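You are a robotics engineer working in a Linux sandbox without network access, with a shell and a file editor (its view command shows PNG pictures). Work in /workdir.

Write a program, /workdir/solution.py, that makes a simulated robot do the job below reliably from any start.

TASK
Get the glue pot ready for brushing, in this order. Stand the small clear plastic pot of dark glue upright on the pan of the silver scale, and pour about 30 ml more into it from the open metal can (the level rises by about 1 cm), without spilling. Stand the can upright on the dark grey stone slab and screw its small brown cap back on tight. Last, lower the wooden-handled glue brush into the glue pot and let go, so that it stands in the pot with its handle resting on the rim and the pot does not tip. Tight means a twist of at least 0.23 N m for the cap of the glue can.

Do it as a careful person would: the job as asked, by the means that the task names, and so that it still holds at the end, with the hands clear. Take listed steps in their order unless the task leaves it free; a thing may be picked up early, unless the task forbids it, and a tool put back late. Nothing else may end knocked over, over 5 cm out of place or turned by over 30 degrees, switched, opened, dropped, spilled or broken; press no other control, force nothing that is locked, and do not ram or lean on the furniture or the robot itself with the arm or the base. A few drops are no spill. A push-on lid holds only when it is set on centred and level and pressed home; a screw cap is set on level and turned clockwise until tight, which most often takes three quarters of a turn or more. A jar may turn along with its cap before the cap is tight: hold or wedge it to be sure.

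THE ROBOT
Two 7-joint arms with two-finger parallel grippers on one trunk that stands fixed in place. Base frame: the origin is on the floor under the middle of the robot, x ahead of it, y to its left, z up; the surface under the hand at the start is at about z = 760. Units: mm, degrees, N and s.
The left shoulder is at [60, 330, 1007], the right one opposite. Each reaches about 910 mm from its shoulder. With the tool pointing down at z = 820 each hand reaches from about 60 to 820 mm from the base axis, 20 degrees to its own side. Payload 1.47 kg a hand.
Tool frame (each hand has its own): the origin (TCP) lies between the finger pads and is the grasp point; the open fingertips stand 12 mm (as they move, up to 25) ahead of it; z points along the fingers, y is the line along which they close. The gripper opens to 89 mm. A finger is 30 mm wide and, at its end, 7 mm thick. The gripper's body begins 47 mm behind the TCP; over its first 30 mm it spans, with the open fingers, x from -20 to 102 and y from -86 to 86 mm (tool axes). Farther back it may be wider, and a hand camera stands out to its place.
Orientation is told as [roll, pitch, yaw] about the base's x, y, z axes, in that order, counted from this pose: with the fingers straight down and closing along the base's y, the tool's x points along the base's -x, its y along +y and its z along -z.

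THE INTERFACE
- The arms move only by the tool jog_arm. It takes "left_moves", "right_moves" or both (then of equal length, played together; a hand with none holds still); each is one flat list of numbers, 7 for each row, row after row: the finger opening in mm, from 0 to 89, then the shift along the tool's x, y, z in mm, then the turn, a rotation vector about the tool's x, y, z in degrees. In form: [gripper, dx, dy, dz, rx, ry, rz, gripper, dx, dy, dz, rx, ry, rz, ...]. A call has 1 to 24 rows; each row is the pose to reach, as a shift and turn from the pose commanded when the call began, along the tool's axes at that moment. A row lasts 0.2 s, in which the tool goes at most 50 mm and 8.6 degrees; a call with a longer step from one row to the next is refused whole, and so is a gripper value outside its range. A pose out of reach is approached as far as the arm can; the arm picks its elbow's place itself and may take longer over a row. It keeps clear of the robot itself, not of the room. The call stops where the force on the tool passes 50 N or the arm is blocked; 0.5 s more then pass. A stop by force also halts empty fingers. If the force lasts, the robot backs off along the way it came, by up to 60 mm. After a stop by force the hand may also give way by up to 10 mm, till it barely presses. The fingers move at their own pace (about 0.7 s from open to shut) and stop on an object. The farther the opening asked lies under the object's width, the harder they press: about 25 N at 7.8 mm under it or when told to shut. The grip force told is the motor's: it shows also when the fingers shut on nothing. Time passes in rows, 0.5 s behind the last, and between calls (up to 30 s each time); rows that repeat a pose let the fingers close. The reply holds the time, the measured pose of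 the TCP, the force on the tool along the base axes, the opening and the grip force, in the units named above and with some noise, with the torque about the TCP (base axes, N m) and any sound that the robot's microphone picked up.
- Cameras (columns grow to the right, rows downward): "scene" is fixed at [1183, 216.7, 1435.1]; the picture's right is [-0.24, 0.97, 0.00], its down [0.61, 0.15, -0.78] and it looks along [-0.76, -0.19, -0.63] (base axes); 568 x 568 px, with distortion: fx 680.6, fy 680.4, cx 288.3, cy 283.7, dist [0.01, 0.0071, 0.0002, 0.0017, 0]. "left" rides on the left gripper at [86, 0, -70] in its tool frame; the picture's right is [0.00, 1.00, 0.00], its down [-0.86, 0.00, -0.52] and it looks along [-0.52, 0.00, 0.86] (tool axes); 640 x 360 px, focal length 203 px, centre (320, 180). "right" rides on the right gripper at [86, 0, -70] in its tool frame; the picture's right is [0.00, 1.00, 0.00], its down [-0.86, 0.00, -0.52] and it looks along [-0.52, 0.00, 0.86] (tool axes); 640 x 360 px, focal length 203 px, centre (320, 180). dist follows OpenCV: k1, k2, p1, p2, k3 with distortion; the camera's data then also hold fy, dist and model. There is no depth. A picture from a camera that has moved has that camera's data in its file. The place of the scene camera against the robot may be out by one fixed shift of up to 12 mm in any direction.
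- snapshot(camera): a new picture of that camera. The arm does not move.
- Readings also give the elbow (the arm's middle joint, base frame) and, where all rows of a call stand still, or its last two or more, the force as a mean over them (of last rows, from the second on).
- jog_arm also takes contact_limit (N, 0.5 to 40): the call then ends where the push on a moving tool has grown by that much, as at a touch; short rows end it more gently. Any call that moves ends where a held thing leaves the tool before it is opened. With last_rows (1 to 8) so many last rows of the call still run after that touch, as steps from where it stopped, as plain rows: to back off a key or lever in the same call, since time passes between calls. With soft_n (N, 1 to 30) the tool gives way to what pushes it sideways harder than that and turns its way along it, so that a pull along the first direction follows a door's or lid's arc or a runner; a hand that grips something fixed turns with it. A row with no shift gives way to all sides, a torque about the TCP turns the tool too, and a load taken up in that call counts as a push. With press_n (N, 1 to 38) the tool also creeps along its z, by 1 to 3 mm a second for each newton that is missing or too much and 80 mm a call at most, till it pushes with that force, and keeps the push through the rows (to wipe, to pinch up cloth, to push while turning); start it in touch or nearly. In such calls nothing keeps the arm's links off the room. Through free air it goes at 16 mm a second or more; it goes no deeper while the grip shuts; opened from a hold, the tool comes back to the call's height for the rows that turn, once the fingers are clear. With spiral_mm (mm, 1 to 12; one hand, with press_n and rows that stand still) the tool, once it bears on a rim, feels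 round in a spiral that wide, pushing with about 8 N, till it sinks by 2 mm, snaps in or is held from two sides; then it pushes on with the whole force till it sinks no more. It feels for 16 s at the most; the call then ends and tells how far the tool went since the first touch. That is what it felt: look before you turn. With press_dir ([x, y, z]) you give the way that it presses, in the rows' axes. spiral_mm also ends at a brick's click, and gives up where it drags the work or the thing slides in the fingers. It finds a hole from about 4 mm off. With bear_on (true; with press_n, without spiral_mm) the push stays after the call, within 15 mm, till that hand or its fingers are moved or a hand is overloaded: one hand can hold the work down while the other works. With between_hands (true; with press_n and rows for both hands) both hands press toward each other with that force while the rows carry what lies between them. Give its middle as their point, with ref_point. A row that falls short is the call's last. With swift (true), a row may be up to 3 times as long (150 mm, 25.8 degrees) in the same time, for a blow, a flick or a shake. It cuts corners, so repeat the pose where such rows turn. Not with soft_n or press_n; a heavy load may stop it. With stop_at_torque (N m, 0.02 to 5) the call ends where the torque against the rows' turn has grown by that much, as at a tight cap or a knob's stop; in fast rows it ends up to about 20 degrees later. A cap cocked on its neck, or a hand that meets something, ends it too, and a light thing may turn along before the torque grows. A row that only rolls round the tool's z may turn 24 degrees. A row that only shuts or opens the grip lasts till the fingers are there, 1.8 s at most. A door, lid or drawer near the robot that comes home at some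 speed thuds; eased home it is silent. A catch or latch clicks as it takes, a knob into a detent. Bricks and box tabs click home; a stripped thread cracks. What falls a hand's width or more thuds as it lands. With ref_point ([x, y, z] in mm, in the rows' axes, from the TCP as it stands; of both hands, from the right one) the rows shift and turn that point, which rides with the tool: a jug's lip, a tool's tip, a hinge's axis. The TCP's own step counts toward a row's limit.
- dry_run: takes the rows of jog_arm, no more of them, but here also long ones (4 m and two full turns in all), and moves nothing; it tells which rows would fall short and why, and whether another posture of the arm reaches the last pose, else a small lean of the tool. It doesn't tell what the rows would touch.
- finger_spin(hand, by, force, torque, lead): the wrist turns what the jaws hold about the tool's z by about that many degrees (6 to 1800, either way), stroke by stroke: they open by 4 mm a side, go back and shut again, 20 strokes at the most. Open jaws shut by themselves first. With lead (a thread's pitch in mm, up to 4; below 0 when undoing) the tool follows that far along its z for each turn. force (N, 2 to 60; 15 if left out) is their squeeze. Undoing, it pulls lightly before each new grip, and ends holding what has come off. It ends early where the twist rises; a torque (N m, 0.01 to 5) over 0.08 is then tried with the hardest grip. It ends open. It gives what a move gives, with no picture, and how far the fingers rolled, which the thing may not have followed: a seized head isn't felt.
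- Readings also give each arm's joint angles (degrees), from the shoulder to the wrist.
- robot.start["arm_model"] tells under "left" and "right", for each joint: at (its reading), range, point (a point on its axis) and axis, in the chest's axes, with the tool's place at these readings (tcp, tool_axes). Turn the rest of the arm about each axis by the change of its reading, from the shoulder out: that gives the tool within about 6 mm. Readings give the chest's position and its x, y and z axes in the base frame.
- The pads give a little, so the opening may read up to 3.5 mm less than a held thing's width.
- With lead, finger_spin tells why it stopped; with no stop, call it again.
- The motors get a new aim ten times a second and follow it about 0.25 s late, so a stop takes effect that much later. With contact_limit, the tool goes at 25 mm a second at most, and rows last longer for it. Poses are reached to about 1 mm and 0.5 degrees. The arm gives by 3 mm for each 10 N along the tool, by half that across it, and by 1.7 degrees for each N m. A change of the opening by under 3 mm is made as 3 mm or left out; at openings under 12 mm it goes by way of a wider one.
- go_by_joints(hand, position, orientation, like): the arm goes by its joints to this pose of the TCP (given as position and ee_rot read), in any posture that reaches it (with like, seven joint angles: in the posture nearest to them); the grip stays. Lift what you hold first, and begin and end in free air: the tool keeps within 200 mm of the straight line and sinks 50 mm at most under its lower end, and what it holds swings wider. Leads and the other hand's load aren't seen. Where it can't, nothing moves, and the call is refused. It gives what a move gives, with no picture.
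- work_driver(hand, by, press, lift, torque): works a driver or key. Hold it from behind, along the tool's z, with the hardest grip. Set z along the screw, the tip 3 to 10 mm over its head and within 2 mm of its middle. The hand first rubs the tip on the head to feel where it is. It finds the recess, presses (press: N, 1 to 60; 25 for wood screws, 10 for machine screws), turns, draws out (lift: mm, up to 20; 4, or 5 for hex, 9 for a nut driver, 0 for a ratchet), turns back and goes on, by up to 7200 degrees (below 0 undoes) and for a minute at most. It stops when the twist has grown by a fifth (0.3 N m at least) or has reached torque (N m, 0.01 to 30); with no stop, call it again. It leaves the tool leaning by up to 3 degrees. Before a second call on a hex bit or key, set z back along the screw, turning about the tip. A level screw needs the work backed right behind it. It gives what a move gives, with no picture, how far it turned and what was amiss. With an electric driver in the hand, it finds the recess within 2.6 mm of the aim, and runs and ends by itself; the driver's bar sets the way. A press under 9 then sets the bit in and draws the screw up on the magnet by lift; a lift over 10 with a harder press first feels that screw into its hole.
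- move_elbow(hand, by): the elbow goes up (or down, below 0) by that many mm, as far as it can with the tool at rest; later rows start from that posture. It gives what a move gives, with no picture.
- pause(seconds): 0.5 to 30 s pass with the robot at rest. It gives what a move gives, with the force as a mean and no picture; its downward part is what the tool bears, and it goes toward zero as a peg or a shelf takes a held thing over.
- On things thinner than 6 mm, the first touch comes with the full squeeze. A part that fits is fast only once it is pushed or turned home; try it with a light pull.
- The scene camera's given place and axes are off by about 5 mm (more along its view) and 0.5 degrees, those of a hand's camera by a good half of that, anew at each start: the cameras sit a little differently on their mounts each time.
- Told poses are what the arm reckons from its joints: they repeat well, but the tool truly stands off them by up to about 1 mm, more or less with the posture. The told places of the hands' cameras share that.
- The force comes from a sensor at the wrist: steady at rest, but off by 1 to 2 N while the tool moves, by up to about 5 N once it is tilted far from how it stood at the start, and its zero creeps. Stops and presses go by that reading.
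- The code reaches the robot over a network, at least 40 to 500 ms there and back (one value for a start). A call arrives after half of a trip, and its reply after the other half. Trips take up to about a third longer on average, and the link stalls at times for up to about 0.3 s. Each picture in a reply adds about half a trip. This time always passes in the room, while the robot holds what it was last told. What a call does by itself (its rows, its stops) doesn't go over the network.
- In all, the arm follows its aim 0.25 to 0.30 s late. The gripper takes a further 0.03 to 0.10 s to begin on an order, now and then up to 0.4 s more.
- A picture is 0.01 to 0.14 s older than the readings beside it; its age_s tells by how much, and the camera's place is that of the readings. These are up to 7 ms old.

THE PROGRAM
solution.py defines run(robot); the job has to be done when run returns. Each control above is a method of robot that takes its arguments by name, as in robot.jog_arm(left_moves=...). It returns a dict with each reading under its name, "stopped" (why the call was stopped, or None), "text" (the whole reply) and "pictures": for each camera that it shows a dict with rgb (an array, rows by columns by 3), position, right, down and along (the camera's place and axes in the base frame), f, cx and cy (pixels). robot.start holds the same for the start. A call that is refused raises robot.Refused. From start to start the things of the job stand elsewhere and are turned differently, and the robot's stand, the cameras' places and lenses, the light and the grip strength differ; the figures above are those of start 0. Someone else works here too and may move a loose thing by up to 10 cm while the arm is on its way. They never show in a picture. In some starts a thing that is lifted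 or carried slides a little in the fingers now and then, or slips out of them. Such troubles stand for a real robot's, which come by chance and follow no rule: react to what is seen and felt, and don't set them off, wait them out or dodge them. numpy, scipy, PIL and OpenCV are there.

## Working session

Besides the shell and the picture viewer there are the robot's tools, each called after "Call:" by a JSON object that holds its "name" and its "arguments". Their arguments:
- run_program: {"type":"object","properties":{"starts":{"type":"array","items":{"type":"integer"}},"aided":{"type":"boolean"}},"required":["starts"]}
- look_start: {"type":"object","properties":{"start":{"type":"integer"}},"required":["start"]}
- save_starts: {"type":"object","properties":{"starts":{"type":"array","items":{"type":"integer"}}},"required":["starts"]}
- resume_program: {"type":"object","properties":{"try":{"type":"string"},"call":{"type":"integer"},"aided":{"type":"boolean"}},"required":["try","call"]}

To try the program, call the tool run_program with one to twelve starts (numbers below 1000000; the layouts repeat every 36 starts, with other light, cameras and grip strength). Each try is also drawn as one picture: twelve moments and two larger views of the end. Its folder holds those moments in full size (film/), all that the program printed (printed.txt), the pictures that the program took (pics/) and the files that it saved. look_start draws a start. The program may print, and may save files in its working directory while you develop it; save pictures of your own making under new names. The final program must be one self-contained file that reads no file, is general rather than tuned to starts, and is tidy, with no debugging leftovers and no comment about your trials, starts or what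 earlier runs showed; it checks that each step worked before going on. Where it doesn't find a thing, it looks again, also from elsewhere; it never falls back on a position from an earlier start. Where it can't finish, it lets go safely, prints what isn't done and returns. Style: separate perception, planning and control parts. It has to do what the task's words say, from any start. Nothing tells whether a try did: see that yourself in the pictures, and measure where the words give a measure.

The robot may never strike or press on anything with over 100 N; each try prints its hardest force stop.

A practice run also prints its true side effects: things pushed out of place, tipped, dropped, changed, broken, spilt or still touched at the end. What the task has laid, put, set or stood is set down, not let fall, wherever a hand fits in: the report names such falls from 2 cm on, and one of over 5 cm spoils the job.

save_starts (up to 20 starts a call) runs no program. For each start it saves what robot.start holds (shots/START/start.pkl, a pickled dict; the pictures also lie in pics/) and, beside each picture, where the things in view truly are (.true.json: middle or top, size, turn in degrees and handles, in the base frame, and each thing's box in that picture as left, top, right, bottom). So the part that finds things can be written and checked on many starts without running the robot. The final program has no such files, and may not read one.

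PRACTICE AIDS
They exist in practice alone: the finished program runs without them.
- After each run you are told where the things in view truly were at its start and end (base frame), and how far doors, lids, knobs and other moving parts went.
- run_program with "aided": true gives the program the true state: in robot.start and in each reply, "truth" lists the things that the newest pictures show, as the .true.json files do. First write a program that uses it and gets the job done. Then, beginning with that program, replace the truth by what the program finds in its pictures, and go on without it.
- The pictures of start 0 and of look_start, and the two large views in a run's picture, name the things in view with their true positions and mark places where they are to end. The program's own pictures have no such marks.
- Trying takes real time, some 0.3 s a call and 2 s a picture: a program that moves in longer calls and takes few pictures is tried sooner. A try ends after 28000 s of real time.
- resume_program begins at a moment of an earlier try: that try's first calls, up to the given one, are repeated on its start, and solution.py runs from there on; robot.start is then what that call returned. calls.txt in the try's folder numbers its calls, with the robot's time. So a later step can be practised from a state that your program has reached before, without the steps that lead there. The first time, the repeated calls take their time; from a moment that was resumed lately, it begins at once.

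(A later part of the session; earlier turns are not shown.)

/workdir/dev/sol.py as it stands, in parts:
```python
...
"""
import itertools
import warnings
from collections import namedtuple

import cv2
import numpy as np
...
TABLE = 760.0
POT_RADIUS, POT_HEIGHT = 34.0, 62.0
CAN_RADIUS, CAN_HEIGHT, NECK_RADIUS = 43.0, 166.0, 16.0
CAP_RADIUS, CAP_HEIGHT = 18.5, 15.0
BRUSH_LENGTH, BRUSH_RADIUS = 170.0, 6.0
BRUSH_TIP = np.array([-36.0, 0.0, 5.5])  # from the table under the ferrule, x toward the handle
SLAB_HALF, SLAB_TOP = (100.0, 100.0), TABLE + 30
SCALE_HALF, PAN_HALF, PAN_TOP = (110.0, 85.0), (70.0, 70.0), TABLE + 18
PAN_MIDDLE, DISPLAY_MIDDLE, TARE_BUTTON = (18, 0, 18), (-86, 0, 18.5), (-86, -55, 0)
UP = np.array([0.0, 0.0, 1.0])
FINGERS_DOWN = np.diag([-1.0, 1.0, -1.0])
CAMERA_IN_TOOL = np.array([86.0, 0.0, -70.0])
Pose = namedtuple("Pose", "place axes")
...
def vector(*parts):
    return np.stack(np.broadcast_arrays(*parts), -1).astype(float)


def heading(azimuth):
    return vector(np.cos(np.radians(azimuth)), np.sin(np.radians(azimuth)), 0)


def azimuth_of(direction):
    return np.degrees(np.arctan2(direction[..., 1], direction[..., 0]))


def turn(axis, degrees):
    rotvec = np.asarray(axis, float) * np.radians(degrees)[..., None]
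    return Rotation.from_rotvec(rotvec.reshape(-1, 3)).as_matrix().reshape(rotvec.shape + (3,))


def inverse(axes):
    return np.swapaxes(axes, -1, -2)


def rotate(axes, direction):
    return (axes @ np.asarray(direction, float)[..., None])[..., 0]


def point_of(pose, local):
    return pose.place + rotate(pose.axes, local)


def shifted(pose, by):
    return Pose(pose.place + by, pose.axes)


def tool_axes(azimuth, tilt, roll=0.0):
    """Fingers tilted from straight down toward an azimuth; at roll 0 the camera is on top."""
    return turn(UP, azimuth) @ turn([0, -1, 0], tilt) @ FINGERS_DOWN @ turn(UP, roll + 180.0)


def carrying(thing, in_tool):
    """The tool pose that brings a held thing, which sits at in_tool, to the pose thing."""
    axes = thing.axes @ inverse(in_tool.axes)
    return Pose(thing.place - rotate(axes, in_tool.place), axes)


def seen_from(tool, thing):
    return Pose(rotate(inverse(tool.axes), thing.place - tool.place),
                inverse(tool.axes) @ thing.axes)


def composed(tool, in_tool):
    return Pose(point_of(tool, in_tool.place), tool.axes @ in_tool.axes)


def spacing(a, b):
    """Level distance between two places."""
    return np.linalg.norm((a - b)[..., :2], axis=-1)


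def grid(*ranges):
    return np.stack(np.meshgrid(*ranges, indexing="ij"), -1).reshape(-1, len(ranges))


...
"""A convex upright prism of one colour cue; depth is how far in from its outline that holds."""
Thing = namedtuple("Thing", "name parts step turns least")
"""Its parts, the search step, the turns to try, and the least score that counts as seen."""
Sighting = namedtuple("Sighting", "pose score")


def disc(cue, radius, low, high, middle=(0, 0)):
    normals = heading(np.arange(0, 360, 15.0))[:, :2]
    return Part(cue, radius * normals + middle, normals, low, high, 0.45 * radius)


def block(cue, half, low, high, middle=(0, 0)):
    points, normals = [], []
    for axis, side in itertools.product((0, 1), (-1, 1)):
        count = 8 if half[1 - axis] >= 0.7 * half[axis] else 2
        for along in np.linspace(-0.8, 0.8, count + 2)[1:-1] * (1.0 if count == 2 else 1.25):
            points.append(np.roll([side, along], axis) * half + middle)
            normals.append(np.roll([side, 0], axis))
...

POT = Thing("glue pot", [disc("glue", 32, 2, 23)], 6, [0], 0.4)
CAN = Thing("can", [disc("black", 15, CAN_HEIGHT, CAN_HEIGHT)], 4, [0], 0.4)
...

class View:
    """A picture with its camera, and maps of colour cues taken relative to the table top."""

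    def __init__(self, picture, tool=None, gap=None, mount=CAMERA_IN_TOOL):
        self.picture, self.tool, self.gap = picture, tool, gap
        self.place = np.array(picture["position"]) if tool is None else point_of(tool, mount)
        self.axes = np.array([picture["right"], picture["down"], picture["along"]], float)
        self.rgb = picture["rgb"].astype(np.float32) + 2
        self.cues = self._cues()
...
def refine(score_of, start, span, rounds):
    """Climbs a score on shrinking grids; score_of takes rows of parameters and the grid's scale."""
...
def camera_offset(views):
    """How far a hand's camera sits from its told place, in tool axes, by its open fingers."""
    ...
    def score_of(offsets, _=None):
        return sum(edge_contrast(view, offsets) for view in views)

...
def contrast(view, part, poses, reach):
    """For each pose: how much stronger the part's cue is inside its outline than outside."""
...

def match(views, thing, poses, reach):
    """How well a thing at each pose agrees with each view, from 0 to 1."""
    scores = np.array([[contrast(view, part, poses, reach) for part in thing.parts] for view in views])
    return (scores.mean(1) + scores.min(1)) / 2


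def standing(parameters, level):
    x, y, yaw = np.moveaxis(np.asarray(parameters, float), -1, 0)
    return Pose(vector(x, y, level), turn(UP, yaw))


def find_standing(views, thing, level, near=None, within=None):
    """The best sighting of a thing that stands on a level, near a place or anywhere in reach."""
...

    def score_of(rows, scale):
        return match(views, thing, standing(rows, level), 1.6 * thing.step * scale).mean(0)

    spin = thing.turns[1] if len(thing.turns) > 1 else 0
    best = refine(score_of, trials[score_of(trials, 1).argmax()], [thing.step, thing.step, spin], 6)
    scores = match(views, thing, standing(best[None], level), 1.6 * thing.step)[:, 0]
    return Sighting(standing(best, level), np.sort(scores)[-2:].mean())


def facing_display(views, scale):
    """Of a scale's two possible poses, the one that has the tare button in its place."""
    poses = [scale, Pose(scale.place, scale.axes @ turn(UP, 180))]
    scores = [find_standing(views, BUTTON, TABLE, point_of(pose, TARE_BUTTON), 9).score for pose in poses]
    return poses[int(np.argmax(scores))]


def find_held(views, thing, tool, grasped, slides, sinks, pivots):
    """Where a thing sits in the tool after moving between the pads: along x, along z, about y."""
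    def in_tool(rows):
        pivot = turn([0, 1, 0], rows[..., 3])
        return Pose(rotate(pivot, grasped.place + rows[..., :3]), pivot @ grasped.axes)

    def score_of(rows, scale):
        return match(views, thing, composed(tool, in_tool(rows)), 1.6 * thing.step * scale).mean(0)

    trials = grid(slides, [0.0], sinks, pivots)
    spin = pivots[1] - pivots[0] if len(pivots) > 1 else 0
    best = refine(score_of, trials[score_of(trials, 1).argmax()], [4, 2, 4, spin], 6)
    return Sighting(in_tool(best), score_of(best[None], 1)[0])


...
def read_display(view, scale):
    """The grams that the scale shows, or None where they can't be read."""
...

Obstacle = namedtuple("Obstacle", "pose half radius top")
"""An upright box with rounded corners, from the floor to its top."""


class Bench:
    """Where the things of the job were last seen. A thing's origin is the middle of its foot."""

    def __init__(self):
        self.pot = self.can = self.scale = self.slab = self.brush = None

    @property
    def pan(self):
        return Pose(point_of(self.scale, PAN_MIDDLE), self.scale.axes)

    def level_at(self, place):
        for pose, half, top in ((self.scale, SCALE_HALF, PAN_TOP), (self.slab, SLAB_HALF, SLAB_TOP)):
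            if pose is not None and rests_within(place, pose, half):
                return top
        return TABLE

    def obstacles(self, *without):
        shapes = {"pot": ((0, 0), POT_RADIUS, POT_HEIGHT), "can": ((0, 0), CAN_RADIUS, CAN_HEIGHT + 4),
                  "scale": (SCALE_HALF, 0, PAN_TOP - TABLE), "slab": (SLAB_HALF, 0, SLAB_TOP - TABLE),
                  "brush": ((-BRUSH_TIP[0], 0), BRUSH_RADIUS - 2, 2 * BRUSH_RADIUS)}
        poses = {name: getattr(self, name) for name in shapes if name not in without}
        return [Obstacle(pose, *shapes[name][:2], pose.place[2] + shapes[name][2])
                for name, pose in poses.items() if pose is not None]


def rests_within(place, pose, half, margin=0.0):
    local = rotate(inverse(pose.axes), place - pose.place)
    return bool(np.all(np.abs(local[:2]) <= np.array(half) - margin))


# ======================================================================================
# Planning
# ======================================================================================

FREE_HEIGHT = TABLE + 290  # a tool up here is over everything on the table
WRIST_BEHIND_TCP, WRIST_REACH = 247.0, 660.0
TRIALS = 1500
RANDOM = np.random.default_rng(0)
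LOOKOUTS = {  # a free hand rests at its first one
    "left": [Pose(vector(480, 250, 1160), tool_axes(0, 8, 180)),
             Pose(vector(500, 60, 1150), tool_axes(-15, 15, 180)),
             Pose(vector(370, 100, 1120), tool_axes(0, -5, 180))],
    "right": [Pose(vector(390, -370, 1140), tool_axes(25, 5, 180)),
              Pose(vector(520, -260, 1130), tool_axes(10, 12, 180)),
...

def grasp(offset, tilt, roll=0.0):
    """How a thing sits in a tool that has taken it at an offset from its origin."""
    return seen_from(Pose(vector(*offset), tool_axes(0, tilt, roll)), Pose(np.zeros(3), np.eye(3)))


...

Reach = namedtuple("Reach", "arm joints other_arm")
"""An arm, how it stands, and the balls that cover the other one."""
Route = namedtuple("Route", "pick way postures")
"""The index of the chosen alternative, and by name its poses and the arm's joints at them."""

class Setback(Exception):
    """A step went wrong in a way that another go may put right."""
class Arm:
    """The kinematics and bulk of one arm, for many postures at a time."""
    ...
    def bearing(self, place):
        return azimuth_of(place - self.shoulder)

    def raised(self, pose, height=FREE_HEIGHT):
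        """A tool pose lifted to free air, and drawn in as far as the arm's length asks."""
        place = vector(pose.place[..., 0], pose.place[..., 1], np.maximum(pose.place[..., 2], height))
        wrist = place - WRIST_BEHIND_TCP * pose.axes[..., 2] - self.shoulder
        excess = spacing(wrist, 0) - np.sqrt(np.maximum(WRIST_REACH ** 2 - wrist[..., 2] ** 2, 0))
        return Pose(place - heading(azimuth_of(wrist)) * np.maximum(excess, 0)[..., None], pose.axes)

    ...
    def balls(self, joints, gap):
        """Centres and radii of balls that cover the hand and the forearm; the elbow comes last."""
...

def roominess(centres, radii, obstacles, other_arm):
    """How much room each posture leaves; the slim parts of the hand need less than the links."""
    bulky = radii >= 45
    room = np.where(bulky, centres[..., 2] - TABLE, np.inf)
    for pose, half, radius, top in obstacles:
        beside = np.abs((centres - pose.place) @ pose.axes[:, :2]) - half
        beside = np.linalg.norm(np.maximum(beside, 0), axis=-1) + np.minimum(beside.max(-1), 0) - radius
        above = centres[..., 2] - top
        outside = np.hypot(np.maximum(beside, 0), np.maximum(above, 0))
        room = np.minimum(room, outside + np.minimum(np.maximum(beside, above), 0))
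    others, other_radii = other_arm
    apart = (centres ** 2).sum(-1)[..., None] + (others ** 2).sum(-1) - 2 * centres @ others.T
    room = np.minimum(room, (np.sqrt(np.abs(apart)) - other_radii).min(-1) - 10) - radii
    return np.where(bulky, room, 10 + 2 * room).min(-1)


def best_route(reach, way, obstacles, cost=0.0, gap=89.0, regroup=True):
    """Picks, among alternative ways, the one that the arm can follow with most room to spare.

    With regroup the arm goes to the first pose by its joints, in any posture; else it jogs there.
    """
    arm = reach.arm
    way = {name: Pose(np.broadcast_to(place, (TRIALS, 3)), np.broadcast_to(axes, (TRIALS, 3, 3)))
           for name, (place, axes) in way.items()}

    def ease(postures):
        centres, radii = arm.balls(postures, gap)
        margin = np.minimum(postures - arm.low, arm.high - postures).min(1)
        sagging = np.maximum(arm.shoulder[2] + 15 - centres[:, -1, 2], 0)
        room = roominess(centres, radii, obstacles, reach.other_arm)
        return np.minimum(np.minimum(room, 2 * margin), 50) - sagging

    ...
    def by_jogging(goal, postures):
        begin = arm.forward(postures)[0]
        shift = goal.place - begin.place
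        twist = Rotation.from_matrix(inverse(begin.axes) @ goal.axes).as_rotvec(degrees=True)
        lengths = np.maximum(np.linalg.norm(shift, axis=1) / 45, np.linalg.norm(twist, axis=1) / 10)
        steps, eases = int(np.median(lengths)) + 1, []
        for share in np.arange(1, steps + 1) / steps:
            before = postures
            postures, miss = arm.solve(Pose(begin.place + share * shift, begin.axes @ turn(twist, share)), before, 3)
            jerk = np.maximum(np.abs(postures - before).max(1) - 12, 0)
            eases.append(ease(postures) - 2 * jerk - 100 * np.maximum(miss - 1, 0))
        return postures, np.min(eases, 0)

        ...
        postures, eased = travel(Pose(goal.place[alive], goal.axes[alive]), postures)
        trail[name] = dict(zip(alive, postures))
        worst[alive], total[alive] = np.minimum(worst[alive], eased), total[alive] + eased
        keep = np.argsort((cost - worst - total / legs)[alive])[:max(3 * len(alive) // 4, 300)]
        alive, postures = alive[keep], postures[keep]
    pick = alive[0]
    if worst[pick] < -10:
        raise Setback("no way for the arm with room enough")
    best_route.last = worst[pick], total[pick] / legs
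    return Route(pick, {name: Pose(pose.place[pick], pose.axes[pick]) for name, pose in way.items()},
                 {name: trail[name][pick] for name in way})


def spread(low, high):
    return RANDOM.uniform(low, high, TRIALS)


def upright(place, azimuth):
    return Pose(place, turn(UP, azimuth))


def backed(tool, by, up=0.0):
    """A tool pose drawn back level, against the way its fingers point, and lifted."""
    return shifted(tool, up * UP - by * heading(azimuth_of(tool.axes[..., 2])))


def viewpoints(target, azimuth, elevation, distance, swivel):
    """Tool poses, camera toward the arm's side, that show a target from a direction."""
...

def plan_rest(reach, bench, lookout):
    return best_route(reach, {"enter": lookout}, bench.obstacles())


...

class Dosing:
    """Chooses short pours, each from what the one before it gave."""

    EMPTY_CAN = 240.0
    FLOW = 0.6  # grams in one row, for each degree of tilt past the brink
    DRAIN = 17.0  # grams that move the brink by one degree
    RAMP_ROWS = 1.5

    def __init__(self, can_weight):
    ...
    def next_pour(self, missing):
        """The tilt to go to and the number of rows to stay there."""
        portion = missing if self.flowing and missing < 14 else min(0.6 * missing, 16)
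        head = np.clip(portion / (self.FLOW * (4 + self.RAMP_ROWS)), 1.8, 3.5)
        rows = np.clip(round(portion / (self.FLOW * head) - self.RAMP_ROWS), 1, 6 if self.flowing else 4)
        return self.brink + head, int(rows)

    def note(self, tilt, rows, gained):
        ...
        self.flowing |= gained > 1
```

```bash
cd /workdir; cat runs/014_start14/printed.txt | cut -c1-300; sed -n 5,40p runs/013_start14/solution.py; tail -5 runs/012_start0/calls.txt | cut -c1-400; grep -h -o "stopped in row.*" runs/*/printed.txt | cut -c1-260 | sort | uniq | head
```

```text
{'name': 'glue brush', 'centre': [648.0, -180.0, 976.0], 'size': [12.0, 11.0, 170.0], 'yaw': 90.0, 'tilt': 109, 'foot_top_z': [943.0, 1009.0]} [698. 248. 778.]
[-37.3  -0.2  40. ] [-117.6   -0.2   67.7] [ 0.9  0.  -0.3]
{'i': np.int64(255), 'n': np.int64(71), 'sc': np.float64(47.15576727468836), 'cl': np.float64(61.68928357711722), 'mg': np.float64(51.130400764348025), 'er': np.float64(0.0058040124097356064), 'gain': np.float64(12.844232725311642), 'el': np.float64(1097.0387472393516), 'q0': array([ 24.4,  38.7, -2
left at [ 604.   451.7 1043.1] err [ 76.  -56.3   5.1] 17.8 q [-54.9, 81.5, 126.4, 78.3, -88.2, 127.1, -175.4] F [0.2, 0.4, -0.3] T [-0.03, 0.02, 0.01] gap 88.8 0.1 None t 41.4
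left at [ 602.9  450.6 1041.3] err [34.9 42.6 63.3] 29.5 q [-55.1, 81.7, 126.2, 78.9, -88.0, 127.1, -175.2] F [-0.3, 0.1, 0.0] T [-0.02, -0.03, 0.01] gap 88.8 0.1 None t 42.4
right at [619.3 285.5 998.9] err [ 0.3 -0.5  0.7] 0.4 q [67.0, 50.1, -29.6, 69.4, -30.9, 11.5, 19.0] F [-0.2, 0.1, 0.0] T [-0.01, 0.01, -0.01] gap 12.0 20.7 None t 46.3
right at [649.8 310.9 969. ] err [-0.3 -0.2  0.8] 0.1 q [59.8, 62.8, -24.0, 50.1, -26.8, 16.7, 13.9] F [-0.1, 0.2, 0.4] T [-0.03, 0.06, -0.02] gap 12.0 20.8 None t 48.9
{'name': 'glue brush', 'centre': [675.0, 296.0, 927.0], 'size': [12.0, 11.0, 170.0], 'yaw': 140.0, 'tilt': 138, 'foot_top_z': [858.0, 995.0]}
right at [657.3 291.  897.1] err [-0.3  0.6  0.9] 0.1 q [61.6, 66.8, -30.8, 56.5, -28.8, 7.1, 22.4] F [-0.1, 0.5, 0.5] T [-0.01, 0.03, 0.0] gap 12.0 21.0 None t 53.5
{'name': 'glue brush', 'centre': [683.0, 276.0, 854.0], 'size': [12.0, 11.0, 170.0], 'yaw': 140.0, 'tilt': 139, 'foot_top_z': [785.0, 923.0]} {'name': 'glue pot', 'centre': [698.0, 248.0, 809.0], 'size': [68.0, 68.0, 62.0], 'yaw': 146.0, 'tilt': 0, 'foot_top_z': [778.0, 840.0]}
right at [657.4 290.8 896.8] err [-0.2  0.4  0.6] 0.1 q [61.6, 66.8, -30.8, 56.5, -28.7, 7.1, 22.4] F [-0.4, 0.3, 0.4] T [-0.04, 0.02, -0.04] gap 40.0 0.1 None t 55.7
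{'name': 'glue brush', 'centre': [685.0, 273.0, 849.0], 'size': [12.0, 11.0, 170.0], 'yaw': 140.0, 'tilt': 140, 'foot_top_z': [779.0, 919.0]}
right at [610.1 267.4 926.8] err [-0.6 -0.1  1. ] 0.1 q [74.1, 55.2, -41.1, 78.3, -32.3, 0.3, 29.4] F [0.1, 0.2, 0.7] T [-0.04, 0.08, -0.01] gap 40.0 0.0 None t 58.0
{'name': 'glue brush', 'centre': [685.0, 273.0, 849.0], 'size': [12.0, 11.0, 170.0], 'yaw': 140.0, 'tilt': 140, 'foot_top_z': [779.0, 919.0]}
{'name': 'glue brush', 'centre': [685.0, 273.0, 849.0], 'size': [12.0, 11.0, 170.0], 'yaw': 140.0, 'tilt': 140, 'foot_top_z': [779.0, 919.0]} {'name': 'glue pot', 'centre': [698.0, 248.0, 809.0], 'size': [68.0, 68.0, 62.0], 'yaw': 146.0, 'tilt': 0, 'foot_top_z': [778.0, 840.0]}
real 82.89655900001526
from search5 import *
np.set_printoptions(precision=1)
def run(robot):
    t0=time.time()
    b=Bot(robot); T=b.truth
    pot=np.array(T['glue pot']['centre']); pan=np.array(T['glue scale pan_top']['top']); can=np.array(T['refill can of glue']['centre']); can[2]=760
    slab=np.array(T['granite slab_top']['top']); D=tool(0,0,180)
    b.move('right',[380,-330,1080],D); b.snap('right','rs')
    b.move('left',[520,130,1150],D); b.snap('left','ls')
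    b.move('left',[pot[0]+50,pot[1],900],D); b.snap('left','pot1'); pot=np.array(T['glue pot']['centre'])
    b.path('left',[(np.r_[pot[:2],870],D),(np.r_[pot[:2],800],D)],step=20)
    b.move('left',grip=60,hold=1)
    b.move('left',[pot[0],pot[1],835],D,step=15); b.snap('left','pot4')
    tp=pan+[-20,-20,0]
    b.move('left',[tp[0],tp[1],835],D,step=25)
    b.move('left',[tp[0],tp[1],812],D,step=3,contact_limit=3)
    b.move('left',grip=89,hold=1)
    b.path('left',[(np.r_[tp[:2],880],D),(np.r_[tp[:2],920]+[40,0,0],D)]); b.snap('left','pot7'); tp=np.r_[T['glue pot']['centre'][:2],778]
    b.path('left',[(np.r_[tp[:2],1050]+[0,130,0],D)]); b.snap('left','pot8')
    arm=Arm(robot.start['arm_model']['right'],np.array(robot.start['chest position']))
    obst=[dict(c=tp,r=34,top=840),dict(c=pan-[18,0,0],yaw=0,half=[110,85],top=778),dict(c=can,r=43,top=926)]
    g=np.array(T['glue brush']['centre'])+[40,0,21.5]
    way,az,tilt,roll=brushway(tp,g,0,np.random.default_rng(0),1500); r=route(arm,way,obst,40); i=r['i']; print(r,az[i],tilt[i],roll[i])
    W=[(np.broadcast_to(p,(1500,3))[i],R[i]) for p,R in way]
    q,_=arm.ik((W[0][0]+100*UP)[None],W[0][1][None],r['q0'][None],20)
    b.joints('right',W[0][0]+100*UP,W[0][1],q[0]); b.snap('right','b0')
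    b.move('right',W[1][0]+UP*70,grip=40); b.snap('right','b1'); print(T['glue brush'])
    b.move('right',W[1][0]+UP*15); b.move('right',*W[1],step=5,contact_limit=5)
    b.move('right',grip=0); b.snap('right','b2')
    b.move('right',*W[2]); b.snap('right','b3'); print(T['glue brush'])
    b.move('right',*W[3]); b.snap('right','b4'); b.snap('left','l4')
    b.move('right',*W[4]); b.snap('right','b5'); b.snap('left','l5'); print(T['glue brush'])
    print('real',time.time()-t0)
    b.move('right',*W[5],step=5,contact_limit=3); b.snap('right','b6'); b.snap('left','l6'); print(T['glue brush'],T['glue pot'])
    b.move('right',grip=45,hold=2); b.snap('right','b7'); b.snap('left','l7'); print(T['glue brush'])
    b.move('right',*W[6],step=15); b.snap('right','b8'); b.snap('left','l8'); print(T['glue brush'])
118 176.8 s jog_arm
119 178.1 s jog_arm
120 179.4 s pause
121 179.6 s snapshot
122 180.0 s snapshot
stopped in row 10 (left hand): the force on the tool changed by as much as was asked; the commanded pose now lies on the row's line, as far along as the tool got t 50.4
stopped in row 2 (left hand): the torque grew by the amount asked; the commanded pose is n t 157.7
stopped in row 2 (left hand): the torque grew by the amount asked; the commanded pose is n t 172.4
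stopped in row 3 (left hand): it sank and bears again, or is held from two sides; the comm t 104.8
stopped in row 3 (left hand): the torque grew by the amount asked; the commanded pose is n t 165.4
stopped in row 4 (left hand): the torque grew by the amount asked; the commanded pose is n t 150.3
stopped in row 5 (left hand): the force on the tool changed by as much as was asked; the commanded pose now lies on the row's line, as far along as the tool got
stopped in row 6 (left hand): the force on the tool changed by as much as was asked; the commanded pose now lies on the row's line, as far along as the tool got t 181.7
stopped in row 7 (left hand): the force on the tool changed by as much as was asked; the c t 79.1
stopped in row 8 (left hand): the force on the tool changed by as much as was asked; the c t 96.7
```

```bash
cd /workdir/src; df -h /workdir | tail -1; python - <<'EOF'
import re
p=open('p0_head.py').read()
p=p.replace("import itertools\nimport warnings\nfrom collections import namedtuple\n","import itertools\nimport warnings\nfrom collections import namedtuple\nfrom dataclasses import dataclass\n")
p=p.replace("""BRUSH_LENGTH, BRUSH_RADIUS = 170.0, 6.0
BRUSH_TIP = np.array([-36.0, 0.0, 5.5])  # from the table under the ferrule, x toward the handle
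""","""BRUSH_LENGTH, BRUSH_RADIUS = 170.0, 5.5
BRUSH_TIP = np.array([-36.0, 0.0, BRUSH_RADIUS])  # from under the ferrule, x toward the handle
""")
p=p.replace('''def inverse(axes):''','''def turn_between(axes, other):
    """The rotation vector, along the first axes, that turns them into the others."""
    return Rotation.from_matrix(inverse(axes) @ other).as_rotvec(degrees=True)


def inverse(axes):''')
open('p0_head.py','w').write(p)

p=open('p1_perception.py').read()
p=p.replace('''Thing = namedtuple("Thing", "name parts step turns least")
"""Its parts, the search step, the turns to try, and the least score that counts as seen."""
Sighting = namedtuple("Sighting", "pose score")
''','''Sighting = namedtuple("Sighting", "pose score")


@dataclass(eq=False)
class Thing:
    """How a thing looks and how it is searched for. Its origin is the middle of its foot."""

    name: str
    parts: list
    step: float
    turns: tuple = (0,)
    least: float = 0.4  # the lowest score that counts as seen
    rod: bool = False
''')
a=p.index('POT = Thing('); b=p.index('class View')
p=p[:a]+'''POT = Thing("glue pot", [disc("glue", 32, 2, 23)], 6)
CAN = Thing("can", [disc("black", 15, CAN_HEIGHT, CAN_HEIGHT)], 4)
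CAP = Thing("cap", [disc("brown", CAP_RADIUS, 0, CAP_HEIGHT)], 5)
CAPPED_CAN = Thing("capped can", [disc("brown", CAP_RADIUS, CAP_SEAT, CAP_SEAT + CAP_HEIGHT)], 5)
SLAB = Thing("slab", [block("stone", (99, 99), 22, 27)], 12, tuple(range(0, 90, 9)), 0.35)
SCALE = Thing("scale", [block("silver", SCALE_HALF, 15, 18)], 12, tuple(range(0, 180, 9)), 0.35)
BUTTON = Thing("tare button", [disc("dim", 11, 19, 19)], 3)
BRUSH = Thing("brush", [block("grey", (12, 4.5), BRUSH_RADIUS, BRUSH_RADIUS),
                        block("wood", (61, 6), BRUSH_RADIUS, BRUSH_RADIUS, (73, 0))],
              4, tuple(range(0, 360, 4)), 0.25, rod=True)
HANDLE = Thing("brush handle", [block("wood", (42, 6), BRUSH_RADIUS, BRUSH_RADIUS, (92, 0))],
               4, least=0.25, rod=True)


'''+p[b:]
p=p.replace('''def match(views, thing, poses, reach):
    """How well a thing at each pose agrees with each view, from 0 to 1."""
    scores = np.array([[contrast(view, part, poses, reach) for part in thing.parts] for view in views])
    return (scores.mean(1) + scores.min(1)) / 2
''','''def rolled_toward(view, poses):
    """Poses of a round rod, rolled about its length until its top faces the camera."""
    middle, along = point_of(poses, BRUSH_RADIUS * UP), poses.axes[..., 0]
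    side = np.cross(view.place - middle, along)
    side /= np.linalg.norm(side, axis=-1, keepdims=True)
    top = np.cross(along, side)
    return Pose(middle - BRUSH_RADIUS * top, np.stack([along, side, top], -1))


def match(views, thing, poses, reach):
    """How well a thing at each pose agrees with each view, from 0 to 1."""
    shown = [rolled_toward(view, poses) if thing.rod else poses for view in views]
    scores = np.array([[contrast(view, part, as_shown, reach) for part in thing.parts]
                       for view, as_shown in zip(views, shown)])
    return (scores.mean(1) + scores.min(1)) / 2
''')
p=p.replace('''    def score_of(rows, scale):
        return match(views, thing, composed(tool, in_tool(rows)), 1.6 * thing.step * scale).mean(0)

    trials = grid(slides, [0.0], sinks, pivots)
    spin = pivots[1] - pivots[0] if len(pivots) > 1 else 0
    best = refine(score_of, trials[score_of(trials, 1).argmax()], [4, 2, 4, spin], 6)
    return Sighting(in_tool(best), score_of(best[None], 1)[0])
''','''    def score_of(rows, scale):
        scores = match([view], thing, composed(tool, in_tool(rows)), 1.6 * thing.step * scale)[0]
        return scores - 0.002 * np.abs(rows[:, 3])

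    trials = grid(*(np.arange(low, high + 1, 4.0) for low, high in freedom))
    span = [4 if high > low else 0 for low, high in freedom]
    best = refine(score_of, trials[score_of(trials, 1).argmax()], span, 6)
    return Sighting(in_tool(best), score_of(best[None], 1)[0])


def find_leaning(views, pot):
    """The best sighting of the brush as it leans in the pot."""
    azimuth, lean, inset = grid(np.arange(0, 360, 3.0), np.arange(31, 48, 2.0), [18, 22, 26, 30]).T
    axes = turn(UP, azimuth) @ turn([0, 1, 0], lean - 90)
    tips = pot.place + 6 * UP - inset[:, None] * heading(azimuth)
    poses = Pose(tips - rotate(axes, BRUSH_TIP), axes)
    scores = np.sort(match(views, HANDLE, poses, 1.6 * HANDLE.step), axis=0)[-2:].mean(0)
    best = scores.argmax()
    return Sighting(Pose(poses.place[best], poses.axes[best]), scores[best])
''')
p=p.replace('''def find_held(views, thing, tool, grasped, slides, sinks, pivots):
    """Where a thing sits in the tool after moving between the pads: along x, along z, about y."""
    def in_tool(rows):''','''def find_held(view, thing, grasped, freedom):
    """Where a thing sits in the tool; freedom bounds its shift along x, y, z and its turn about y."""
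    def in_tool(rows):''').replace("composed(tool, in_tool(rows))","composed(view.tool, in_tool(rows))")
a=p.index('Obstacle = namedtuple')
p=p[:a]+'''Obstacle = namedtuple("Obstacle", "pose half radius top")
"""An upright box with rounded corners, from the floor to its top."""


def rests_within(place, pose, half, margin=0.0):
    local = rotate(inverse(pose.axes), place - pose.place)
    return bool(np.all(np.abs(local[:2]) <= np.array(half) - margin))


class Bench(dict):
    """The pose at which each thing was last seen."""

    PLATFORMS = {SCALE: (SCALE_HALF, PAN_TOP), SLAB: (SLAB_HALF, SLAB_TOP)}
    BULK = {  # top of its middle, half sides, radius of its corners
        POT: ((0, 0, POT_HEIGHT), (0, 0), POT_RADIUS),
        CAN: ((0, 0, CAP_SEAT + CAP_HEIGHT), (0, 0), CAN_RADIUS),
        SCALE: ((0, 0, PAN_TOP - TABLE), SCALE_HALF, 0),
        SLAB: ((0, 0, SLAB_TOP - TABLE), SLAB_HALF, 0),
        BRUSH: ((BRUSH_TIP[0] + BRUSH_LENGTH / 2, 0, 2 * BRUSH_RADIUS), (BRUSH_LENGTH / 2 - 8, 0), 4),
    }

    @property
    def pan(self):
        return Pose(point_of(self[SCALE], PAN_MIDDLE), self[SCALE].axes)

    @property
    def pot_on_pan(self):
        return rests_within(self[POT].place, self.pan, PAN_HALF, POT_RADIUS)

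    @property
    def can_on_slab(self):
        return rests_within(self[CAN].place, self[SLAB], SLAB_HALF, CAN_RADIUS - 4)

    def level_at(self, place):
        tops = [top for platform, (half, top) in self.PLATFORMS.items()
                if rests_within(place, self[platform], half)]
        return max(tops, default=TABLE)

    def search(self, views, thing):
        """The best sighting of a thing on the table or, if it is a loose one, on scale or slab."""
        sighting = find_standing(views, thing, TABLE)
        if thing is SCALE:
            return Sighting(facing_display(views, sighting.pose), sighting.score)
        if thing is SLAB:
            return sighting
        sightings = [sighting] + [find_standing(views, thing, top, self[platform].place, 120)
                                  for platform, (_, top) in self.PLATFORMS.items()]
        supported = [each for each in sightings if self.level_at(each.pose.place) == each.pose.place[2]]
        return max(supported, key=lambda each: each.score, default=Sighting(sighting.pose, 0.0))

    def obstacles(self, *without):
        tops = {thing: point_of(pose, self.BULK[thing][0]) for thing, pose in self.items()
                if thing in self.BULK and thing not in without}
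        return [Obstacle(Pose(top, self[thing].axes), *self.BULK[thing][1:], top[2])
                for thing, top in tops.items()]
'''
open('p1_perception.py','w').write(p)
p=open('p0_head.py').read()
p=p.replace("CAP_RADIUS, CAP_HEIGHT = 18.5, 15.0","CAP_RADIUS, CAP_HEIGHT, CAP_SEAT = 18.5, 15.0, 154.0  # its seat is over the can's foot")
open('p0_head.py','w').write(p)

p=open('p2_planning.py').read()
a=p.index('def grasp('); b=p.index('Reach = namedtuple')
p=p[:a]+'''ASIDE = Pose(vector(380, 420, 1140), tool_axes(0, 8, 180))  # leaves the pot to the right hand
OPEN = 89.0


def grasp(offset, tilt, roll=0.0):
    """How a thing sits in a tool that has taken it at an offset from its origin."""
    return seen_from(Pose(vector(*offset), tool_axes(0, tilt, roll)), Pose(np.zeros(3), np.eye(3)))


Hold = namedtuple("Hold", "in_tool opening width stand_offs freedom")
"""A way to hold a thing. The stand-offs, each back and up, lead to it; freedom is for find_held."""

POT_HOLD = Hold(grasp((0, 0, 38), 0, 180), OPEN, 67.5, [(0, 150), (0, 70), (0, 50)],
                [(-8, 8), (0, 0), (-4, 32), (0, 0)])
CAN_HOLD = Hold(grasp((-5, 0, 80), 75), OPEN, 84.5, [(90, 70), (50, 22), (50, 0)],
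                [(-64, 8), (-1, -1), (-12, 24), (-24, 24)])
CAN_BRACE = Hold(grasp((-7, 0, 55), 82), OPEN, 84.5, [(110, 110), (60, 55), (60, 0)], None)
CAP_HOLD = Hold(grasp((-4.5, 0, 30.5), 42), 55.0, 36.5, [(0, 110), (0, 45), (0, 25)], None)
BRUSH_HOLD = Hold(grasp((78, 0, 26.5), 0), 40.0, 11.5, [(0, 130), (0, 55), (0, 25)],
                  [(-24, 24), (0, 0), (0, 0), (-40, 40)])
STROKE, THREAD_PITCH = 50.0, 3.0  # one stroke turns the cap this far
BRUSH_LEAN = 39.0  # at which the handle just meets the rim

'''+p[b:]
p=p.replace("]),\n}\n\n\nASIDE","]),\n}\nASIDE").replace("}\n\n\nASIDE","}\nASIDE")
p=p.replace("twist = Rotation.from_matrix(inverse(begin.axes) @ goal.axes).as_rotvec(degrees=True)","twist = turn_between(begin.axes, goal.axes)")
p=p.replace("gap=89.0, regroup","gap=OPEN, regroup")
a=p.index('def plan_rest('); b=p.index('class Dosing')
p=p[:a]+'''def withdrawn(tool):
    return shifted(tool, -70 * tool.axes[..., 2])


def taking_way(arm, thing, hold):
    """From free air by two places to look from, and one to go straight in from, to the grasp."""
    take = carrying(thing, hold.in_tool)
    far, near, poised = (backed(take, *stand_off) for stand_off in hold.stand_offs)
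    return {"enter": arm.raised(far), "far": far, "near": near, "poised": poised, "take": take}


def leaving_way(arm, tool):
    return {"clear": withdrawn(tool), "leave": arm.raised(withdrawn(tool))}


def plan_rest(reach, bench, lookout):
    return best_route(reach, {"enter": lookout}, bench.obstacles())


def plan_pot(reach, bench):
    """From above; then a carry just as high as what lies in the way asks."""
    pot, spot = bench[POT].place, point_of(bench.pan, [-10, -10, 0])
    taking, setting = spread(-40, 130), spread(-20, 60)
    path = np.linspace(pot, spot, 30)
    height = 16 + max(obstacle.top for obstacle in bench.obstacles(POT)
                      if beside(path, obstacle).min() < POT_RADIUS + 18)
    way = taking_way(reach.arm, upright(pot, taking), POT_HOLD)
    put = carrying(upright(spot, setting), POT_HOLD.in_tool)
    way |= {"lift": shifted(way["take"], (height - pot[2]) * UP),
            "over": shifted(put, (height - spot[2]) * UP), "put": put}
    return best_route(reach, way | leaving_way(reach.arm, put), bench.obstacles(POT),
                      0.1 * np.abs(taking) + 0.1 * np.abs(setting))


def pouring(pot, azimuth, tilt):
    """The can's pose, tipped to the right of an azimuth, with its lip over the pot."""
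    height = np.interp(tilt, [0, 30, 45, 60, 75, 90, 110], [150, 125, 92, 70, 55, 36, 30])
    aside = np.interp(tilt, [0, 30, 45], [90, 35, 10])
    lip = pot + (POT_HEIGHT + height) * UP + aside * heading(azimuth + 90)
    axes = turn(heading(azimuth), tilt) @ turn(UP, azimuth)
    return Pose(lip - rotate(axes, [0, -NECK_RADIUS, CAN_HEIGHT]), axes)


def overhead(can):
    """The can's pose at the height at which it passes over the pot."""
    return Pose(vector(can.place[..., 0], can.place[..., 1], PAN_TOP + POT_HEIGHT + 60), can.axes)


def can_spot(bench, left, right):
    """The place on the slab nearest to its middle that both arms reach with ease."""
    room = SLAB_HALF[0] - CAN_RADIUS - 10
    offsets = grid(np.linspace(-room, room, 25), np.linspace(-room, room, 25), [SLAB_TOP - TABLE])
    places = point_of(bench[SLAB], offsets)
    stretch = (np.maximum(spacing(places, left.shoulder) - 760, 0) ** 2
               + np.maximum(spacing(places, right.shoulder) - 785, 0) ** 2)
    return places[np.argmin(stretch + 0.05 * spacing(offsets, 0) ** 2)]


def setting_way(arm, spot, in_tool):
    can = upright(spot, arm.bearing(spot) + spread(-10, 40))
    put = carrying(can, in_tool)
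    return {"over": carrying(overhead(can), in_tool), "put": put} | leaving_way(arm, put)


def plan_can(reach, bench, spot):
    """From the side, in a posture that lasts through pouring and setting down; also the pour's azimuth."""
    can = upright(bench[CAN].place, reach.arm.bearing(bench[CAN].place) + spread(-15, 40))
    azimuth = spread(-10, 35)
    tipping = [pouring(bench[POT].place, azimuth, tilt) for tilt in (0, 45, 90, 110, 45, 0)]
    carried = [overhead(can), overhead(tipping[0]), *tipping, overhead(tipping[0])]
    way = taking_way(reach.arm, can, CAN_HOLD)
    way |= {index: carrying(pose, CAN_HOLD.in_tool) for index, pose in enumerate(carried)}
    route = best_route(reach, way | setting_way(reach.arm, spot, CAN_HOLD.in_tool), bench.obstacles(CAN))
    return route, azimuth[route.pick]


def plan_setting(reach, bench, spot, in_tool):
    return best_route(reach, setting_way(reach.arm, spot, in_tool), bench.obstacles(CAN), regroup=False)


def plan_reading(reach, bench):
    """A view of the display from the right, under the pouring hand."""
    side = azimuth_of(bench[SCALE].axes[:, 0]) + spread(-125, -95)
    distance, swivel = spread(235, 290), spread(-75, -10)
    look = viewpoints(point_of(bench[SCALE], DISPLAY_MIDDLE), side, spread(38, 47), distance, swivel)
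    way = {"enter": reach.arm.raised(backed(look, 40)), "look": look}
    return best_route(reach, way, bench.obstacles(CAN), 0.1 * distance)


def plan_cap(reach, bench, loose):
    """Fingers at a slant, so that the camera looks straight down on cap and mouth.

    A loose cap is fetched first. Either way the route goes on through the strokes on the can.
    """
    arm, seat = reach.arm, bench[CAN].place + CAP_SEAT * UP
    cap = upright(seat, arm.bearing(seat) + STROKE / 2 + spread(-15, 15))
    begin = carrying(cap, CAP_HOLD.in_tool)
    end = carrying(Pose(seat, cap.axes @ turn(UP, -STROKE)), CAP_HOLD.in_tool)
    if loose:
        place = bench[CAP].place
        way = taking_way(arm, upright(place, arm.bearing(place) + spread(-25, 35)), CAP_HOLD)
        way |= {"lift": arm.raised(way["take"], begin.place[:, 2] + 45), "hover": backed(begin, 50, 42)}
    else:
        way = taking_way(arm, cap, CAP_HOLD)
    way |= {"begin": begin, "end": end, "again": begin, "last": end} | leaving_way(arm, end)
    return best_route(reach, way, bench.obstacles(CAN), gap=CAP_HOLD.opening)


def plan_brace(reach, bench):
    """The other hand's hold low on the can."""
    can = upright(bench[CAN].place, reach.arm.bearing(bench[CAN].place) + spread(-15, 40))
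    return best_route(reach, taking_way(reach.arm, can, CAN_BRACE), bench.obstacles(CAN))


def brush_pose(tip, facing, tilt, roll):
    """The brush with its tip at a place, as a tool with that azimuth, tilt and roll would hold it."""
    axes = tool_axes(facing, tilt, roll) @ BRUSH_HOLD.in_tool.axes
    return Pose(tip - rotate(axes, BRUSH_TIP), axes)


def dipping_way(arm, pot, in_tool):
    """The brush goes in leaning, till its tip is at the far wall and its handle at the rim."""
    facing, tilt = arm.bearing(pot) + spread(-25, 25), spread(65, 90)
    roll = np.degrees(np.arccos(np.cos(np.radians(BRUSH_LEAN)) / np.sin(np.radians(tilt))))
    roll *= RANDOM.choice([-1, 1], TRIALS)
    leaning = heading(azimuth_of(tool_axes(facing, tilt, roll)[..., 0]))
    tips = {"above": pot + 115 * UP, "rim": pot + 78 * UP, "put": pot + 8 * UP - 22 * leaning}
    way = {name: carrying(brush_pose(tip, facing, tilt, roll), in_tool) for name, tip in tips.items()}
    return way | leaving_way(arm, way["put"])


def plan_brush(reach, bench):
    """From above; then the brush is brought near the pot, high over the can."""
    arm, pot = reach.arm, bench[POT].place
    way = taking_way(arm, bench[BRUSH], BRUSH_HOLD)
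    facing = arm.bearing(pot) + spread(-15, 15)
    nearby = brush_pose(pot + (CAN_HEIGHT + 45) * UP - 100 * heading(facing), facing, 60, 0)
    way |= {"lift": arm.raised(way["take"]), "nearby": carrying(nearby, BRUSH_HOLD.in_tool)}
    way |= dipping_way(arm, pot, BRUSH_HOLD.in_tool)
    return best_route(reach, way, bench.obstacles(BRUSH), gap=BRUSH_HOLD.opening)


def plan_dip(reach, bench, in_tool):
    way = dipping_way(reach.arm, bench[POT].place, in_tool)
    return best_route(reach, way, bench.obstacles(BRUSH), gap=BRUSH_HOLD.opening, regroup=False)


'''+p[b:]
a=p.index('def roominess'); b=p.index('    others, other_radii')
p=p[:a]+'''def beside(points, obstacle):
    """Level distance from an obstacle's side; below 0 within it."""
    out = np.abs((points - obstacle.pose.place) @ obstacle.pose.axes[:, :2]) - obstacle.half
    return np.linalg.norm(np.maximum(out, 0), axis=-1) + np.minimum(out.max(-1), 0) - obstacle.radius


def roominess(centres, radii, obstacles, other_arm):
    """How much room each posture leaves; the slim parts of the hand need less than the links."""
    bulky = radii >= 45
    room = np.where(bulky, centres[..., 2] - TABLE, np.inf)
    for obstacle in obstacles:
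        aside, above = beside(centres, obstacle), centres[..., 2] - obstacle.top
        outside = np.hypot(np.maximum(aside, 0), np.maximum(above, 0))
        room = np.minimum(room, outside + np.minimum(np.maximum(aside, above), 0))
'''+p[b:]
p=p.replace("    best_route.last = worst[pick], total[pick] / legs\n","")
p=p.replace('''Route = namedtuple("Route", "pick way postures")
"""The index of the chosen alternative, and by name its poses and the arm's joints at them."""''','''Route = namedtuple("Route", "pick way postures room")
"""The chosen alternative: its index, by name its poses and the joints at them, its least room."""''')
p=p.replace("{name: trail[name][pick] for name in way})","{name: trail[name][pick] for name in way}, worst[pick])")
open('p2_planning.py','w').write(p)
EOF
cat > p3_control.py <<'EOF'


# ======================================================================================
# Control
# ======================================================================================

DOSE, DOSE_TOLERANCE = 31.0, 3.0  # grams
TIGHT, TWIST_LIMIT = 0.28, 0.33  # N m
MOST_SETBACKS = 10


@dataclass
class Load:
    """A held thing, where it sits in the tool, and the poses that it has been carried through."""

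    thing: Thing
    hold: Hold
    in_tool: Pose
    trail: list


class Hand:
    """One arm with its gripper and camera."""

    def __init__(self, robot, side, readings):
        self.robot, self.side, self.readings = robot, side, readings
        chest = Pose(np.array(readings["chest position"]), np.transpose(readings["chest axes"]))
        self.arm = Arm(readings["arm_model"][side], chest)
        self.aim, self.opening, self.load, self.mount = self.pose, OPEN, None, CAMERA_IN_TOOL

    def read(self, name):
        return np.array(self.readings[f"{self.side}_{name}"], float)

    @property
    def pose(self):
        turned = Rotation.from_euler("xyz", self.read("ee_rot"), degrees=True).as_matrix()
        return Pose(self.read("position"), turned @ FINGERS_DOWN)

    @property
    def load_pose(self):
        return composed(self.pose, self.load.in_tool)

    def is_at(self, pose):
        return (np.linalg.norm(self.pose.place - pose.place) < 4
                and np.linalg.norm(turn_between(self.pose.axes, pose.axes)) < 3)

    def spans(self, hold):
        return abs(self.read("finger_gap") - hold.width) < 3.5

    def order(self, control, **arguments):
        """Makes a call and notes its readings; tells why it was stopped, if it was."""
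        try:
            reply = getattr(self.robot, control)(**arguments)
        except self.robot.Refused as refusal:
            raise Setback(f"the robot refused a move: {refusal}") from refusal
        self.readings.update(reply)
        return reply["stopped"]

    def look(self):
        picture = self.robot.snapshot(camera=self.side)["pictures"][self.side]
        return View(picture, self.pose, self.read("finger_gap"), self.mount)

    def calibrate_camera(self):
        self.mount = self.mount + camera_offset([self.look()])

    def borne(self):
        """The downward force on the hand at rest."""
        self.order("pause", seconds=1.0)
        return -self.read("mean force")[2]

    def follow(self, poses, step=40.0, spin=7.0, **options):
        """Jogs through poses, of which a repeated one is a row's wait; tells what cut that short."""
        rows = []
        for begin, end in zip([self.aim, *poses], poses):
            shift, twist = end.place - begin.place, turn_between(begin.axes, end.axes)
            count = int(max(np.linalg.norm(shift) / step, np.linalg.norm(twist) / spin) - 1e-6) + 1
            rows += [Pose(begin.place + share * shift, begin.axes @ turn(twist, share))
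                     for share in np.arange(1, count + 1) / count]
        while rows:
            batch, rows = rows[:24], rows[24:]
            moves = [[self.opening, *seen_from(self.aim, row).place, *turn_between(self.aim.axes, row.axes)]
                     for row in batch]
            stopped = self.order("jog_arm", **{f"{self.side}_moves": np.ravel(moves).tolist()}, **options)
            if stopped or not self.is_at(batch[-1]):
                self.aim = self.pose
                return stopped or "it fell short"
            self.aim = batch[-1]
        return None

    def play(self, poses, **pace):
        """Like follow, where nothing should be met and the load should stay."""
        trouble = self.follow(poses, **pace)
        if self.load and not self.spans(self.load.hold):
            thing, self.load = self.load.thing, None
            raise Setback(f"the {thing.name} has left the fingers")
        if trouble:
            raise Setback(f"the {self.side} hand didn't get there: {trouble}")

    def move(self, *poses, **pace):
        for pose in poses:
            if self.load:
                self.load.trail.append(composed(pose, self.load.in_tool))
            self.play([pose], **pace)

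    def carry(self, *poses, **pace):
        """Brings the load to these poses."""
        self.move(*(carrying(pose, self.load.in_tool) for pose in poses), **pace)

    def retrace(self, legs_to_keep):
        """Carries the load back the way it came."""
        trail = self.load.trail
        while len(trail) > legs_to_keep:
            trail.pop()
            self.play([carrying(trail[-1], self.load.in_tool)], step=20, spin=4)

    def enter(self, route):
        """Goes by the joints to the first pose of a route."""
        pose = route.way["enter"]
        with warnings.catch_warnings():
            warnings.simplefilter("ignore")  # at gimbal lock any of the angles' solutions will do
            angles = Rotation.from_matrix(pose.axes @ FINGERS_DOWN).as_euler("xyz", degrees=True)
        stopped = self.order("go_by_joints", hand=self.side, position=pose.place.tolist(),
                             orientation=angles.tolist(), like=route.postures["enter"].tolist())
        self.aim = self.pose
        if stopped:
            raise Setback(f"the {self.side} arm was stopped: {stopped}")

    def grip(self, opening):
        if opening != self.opening:
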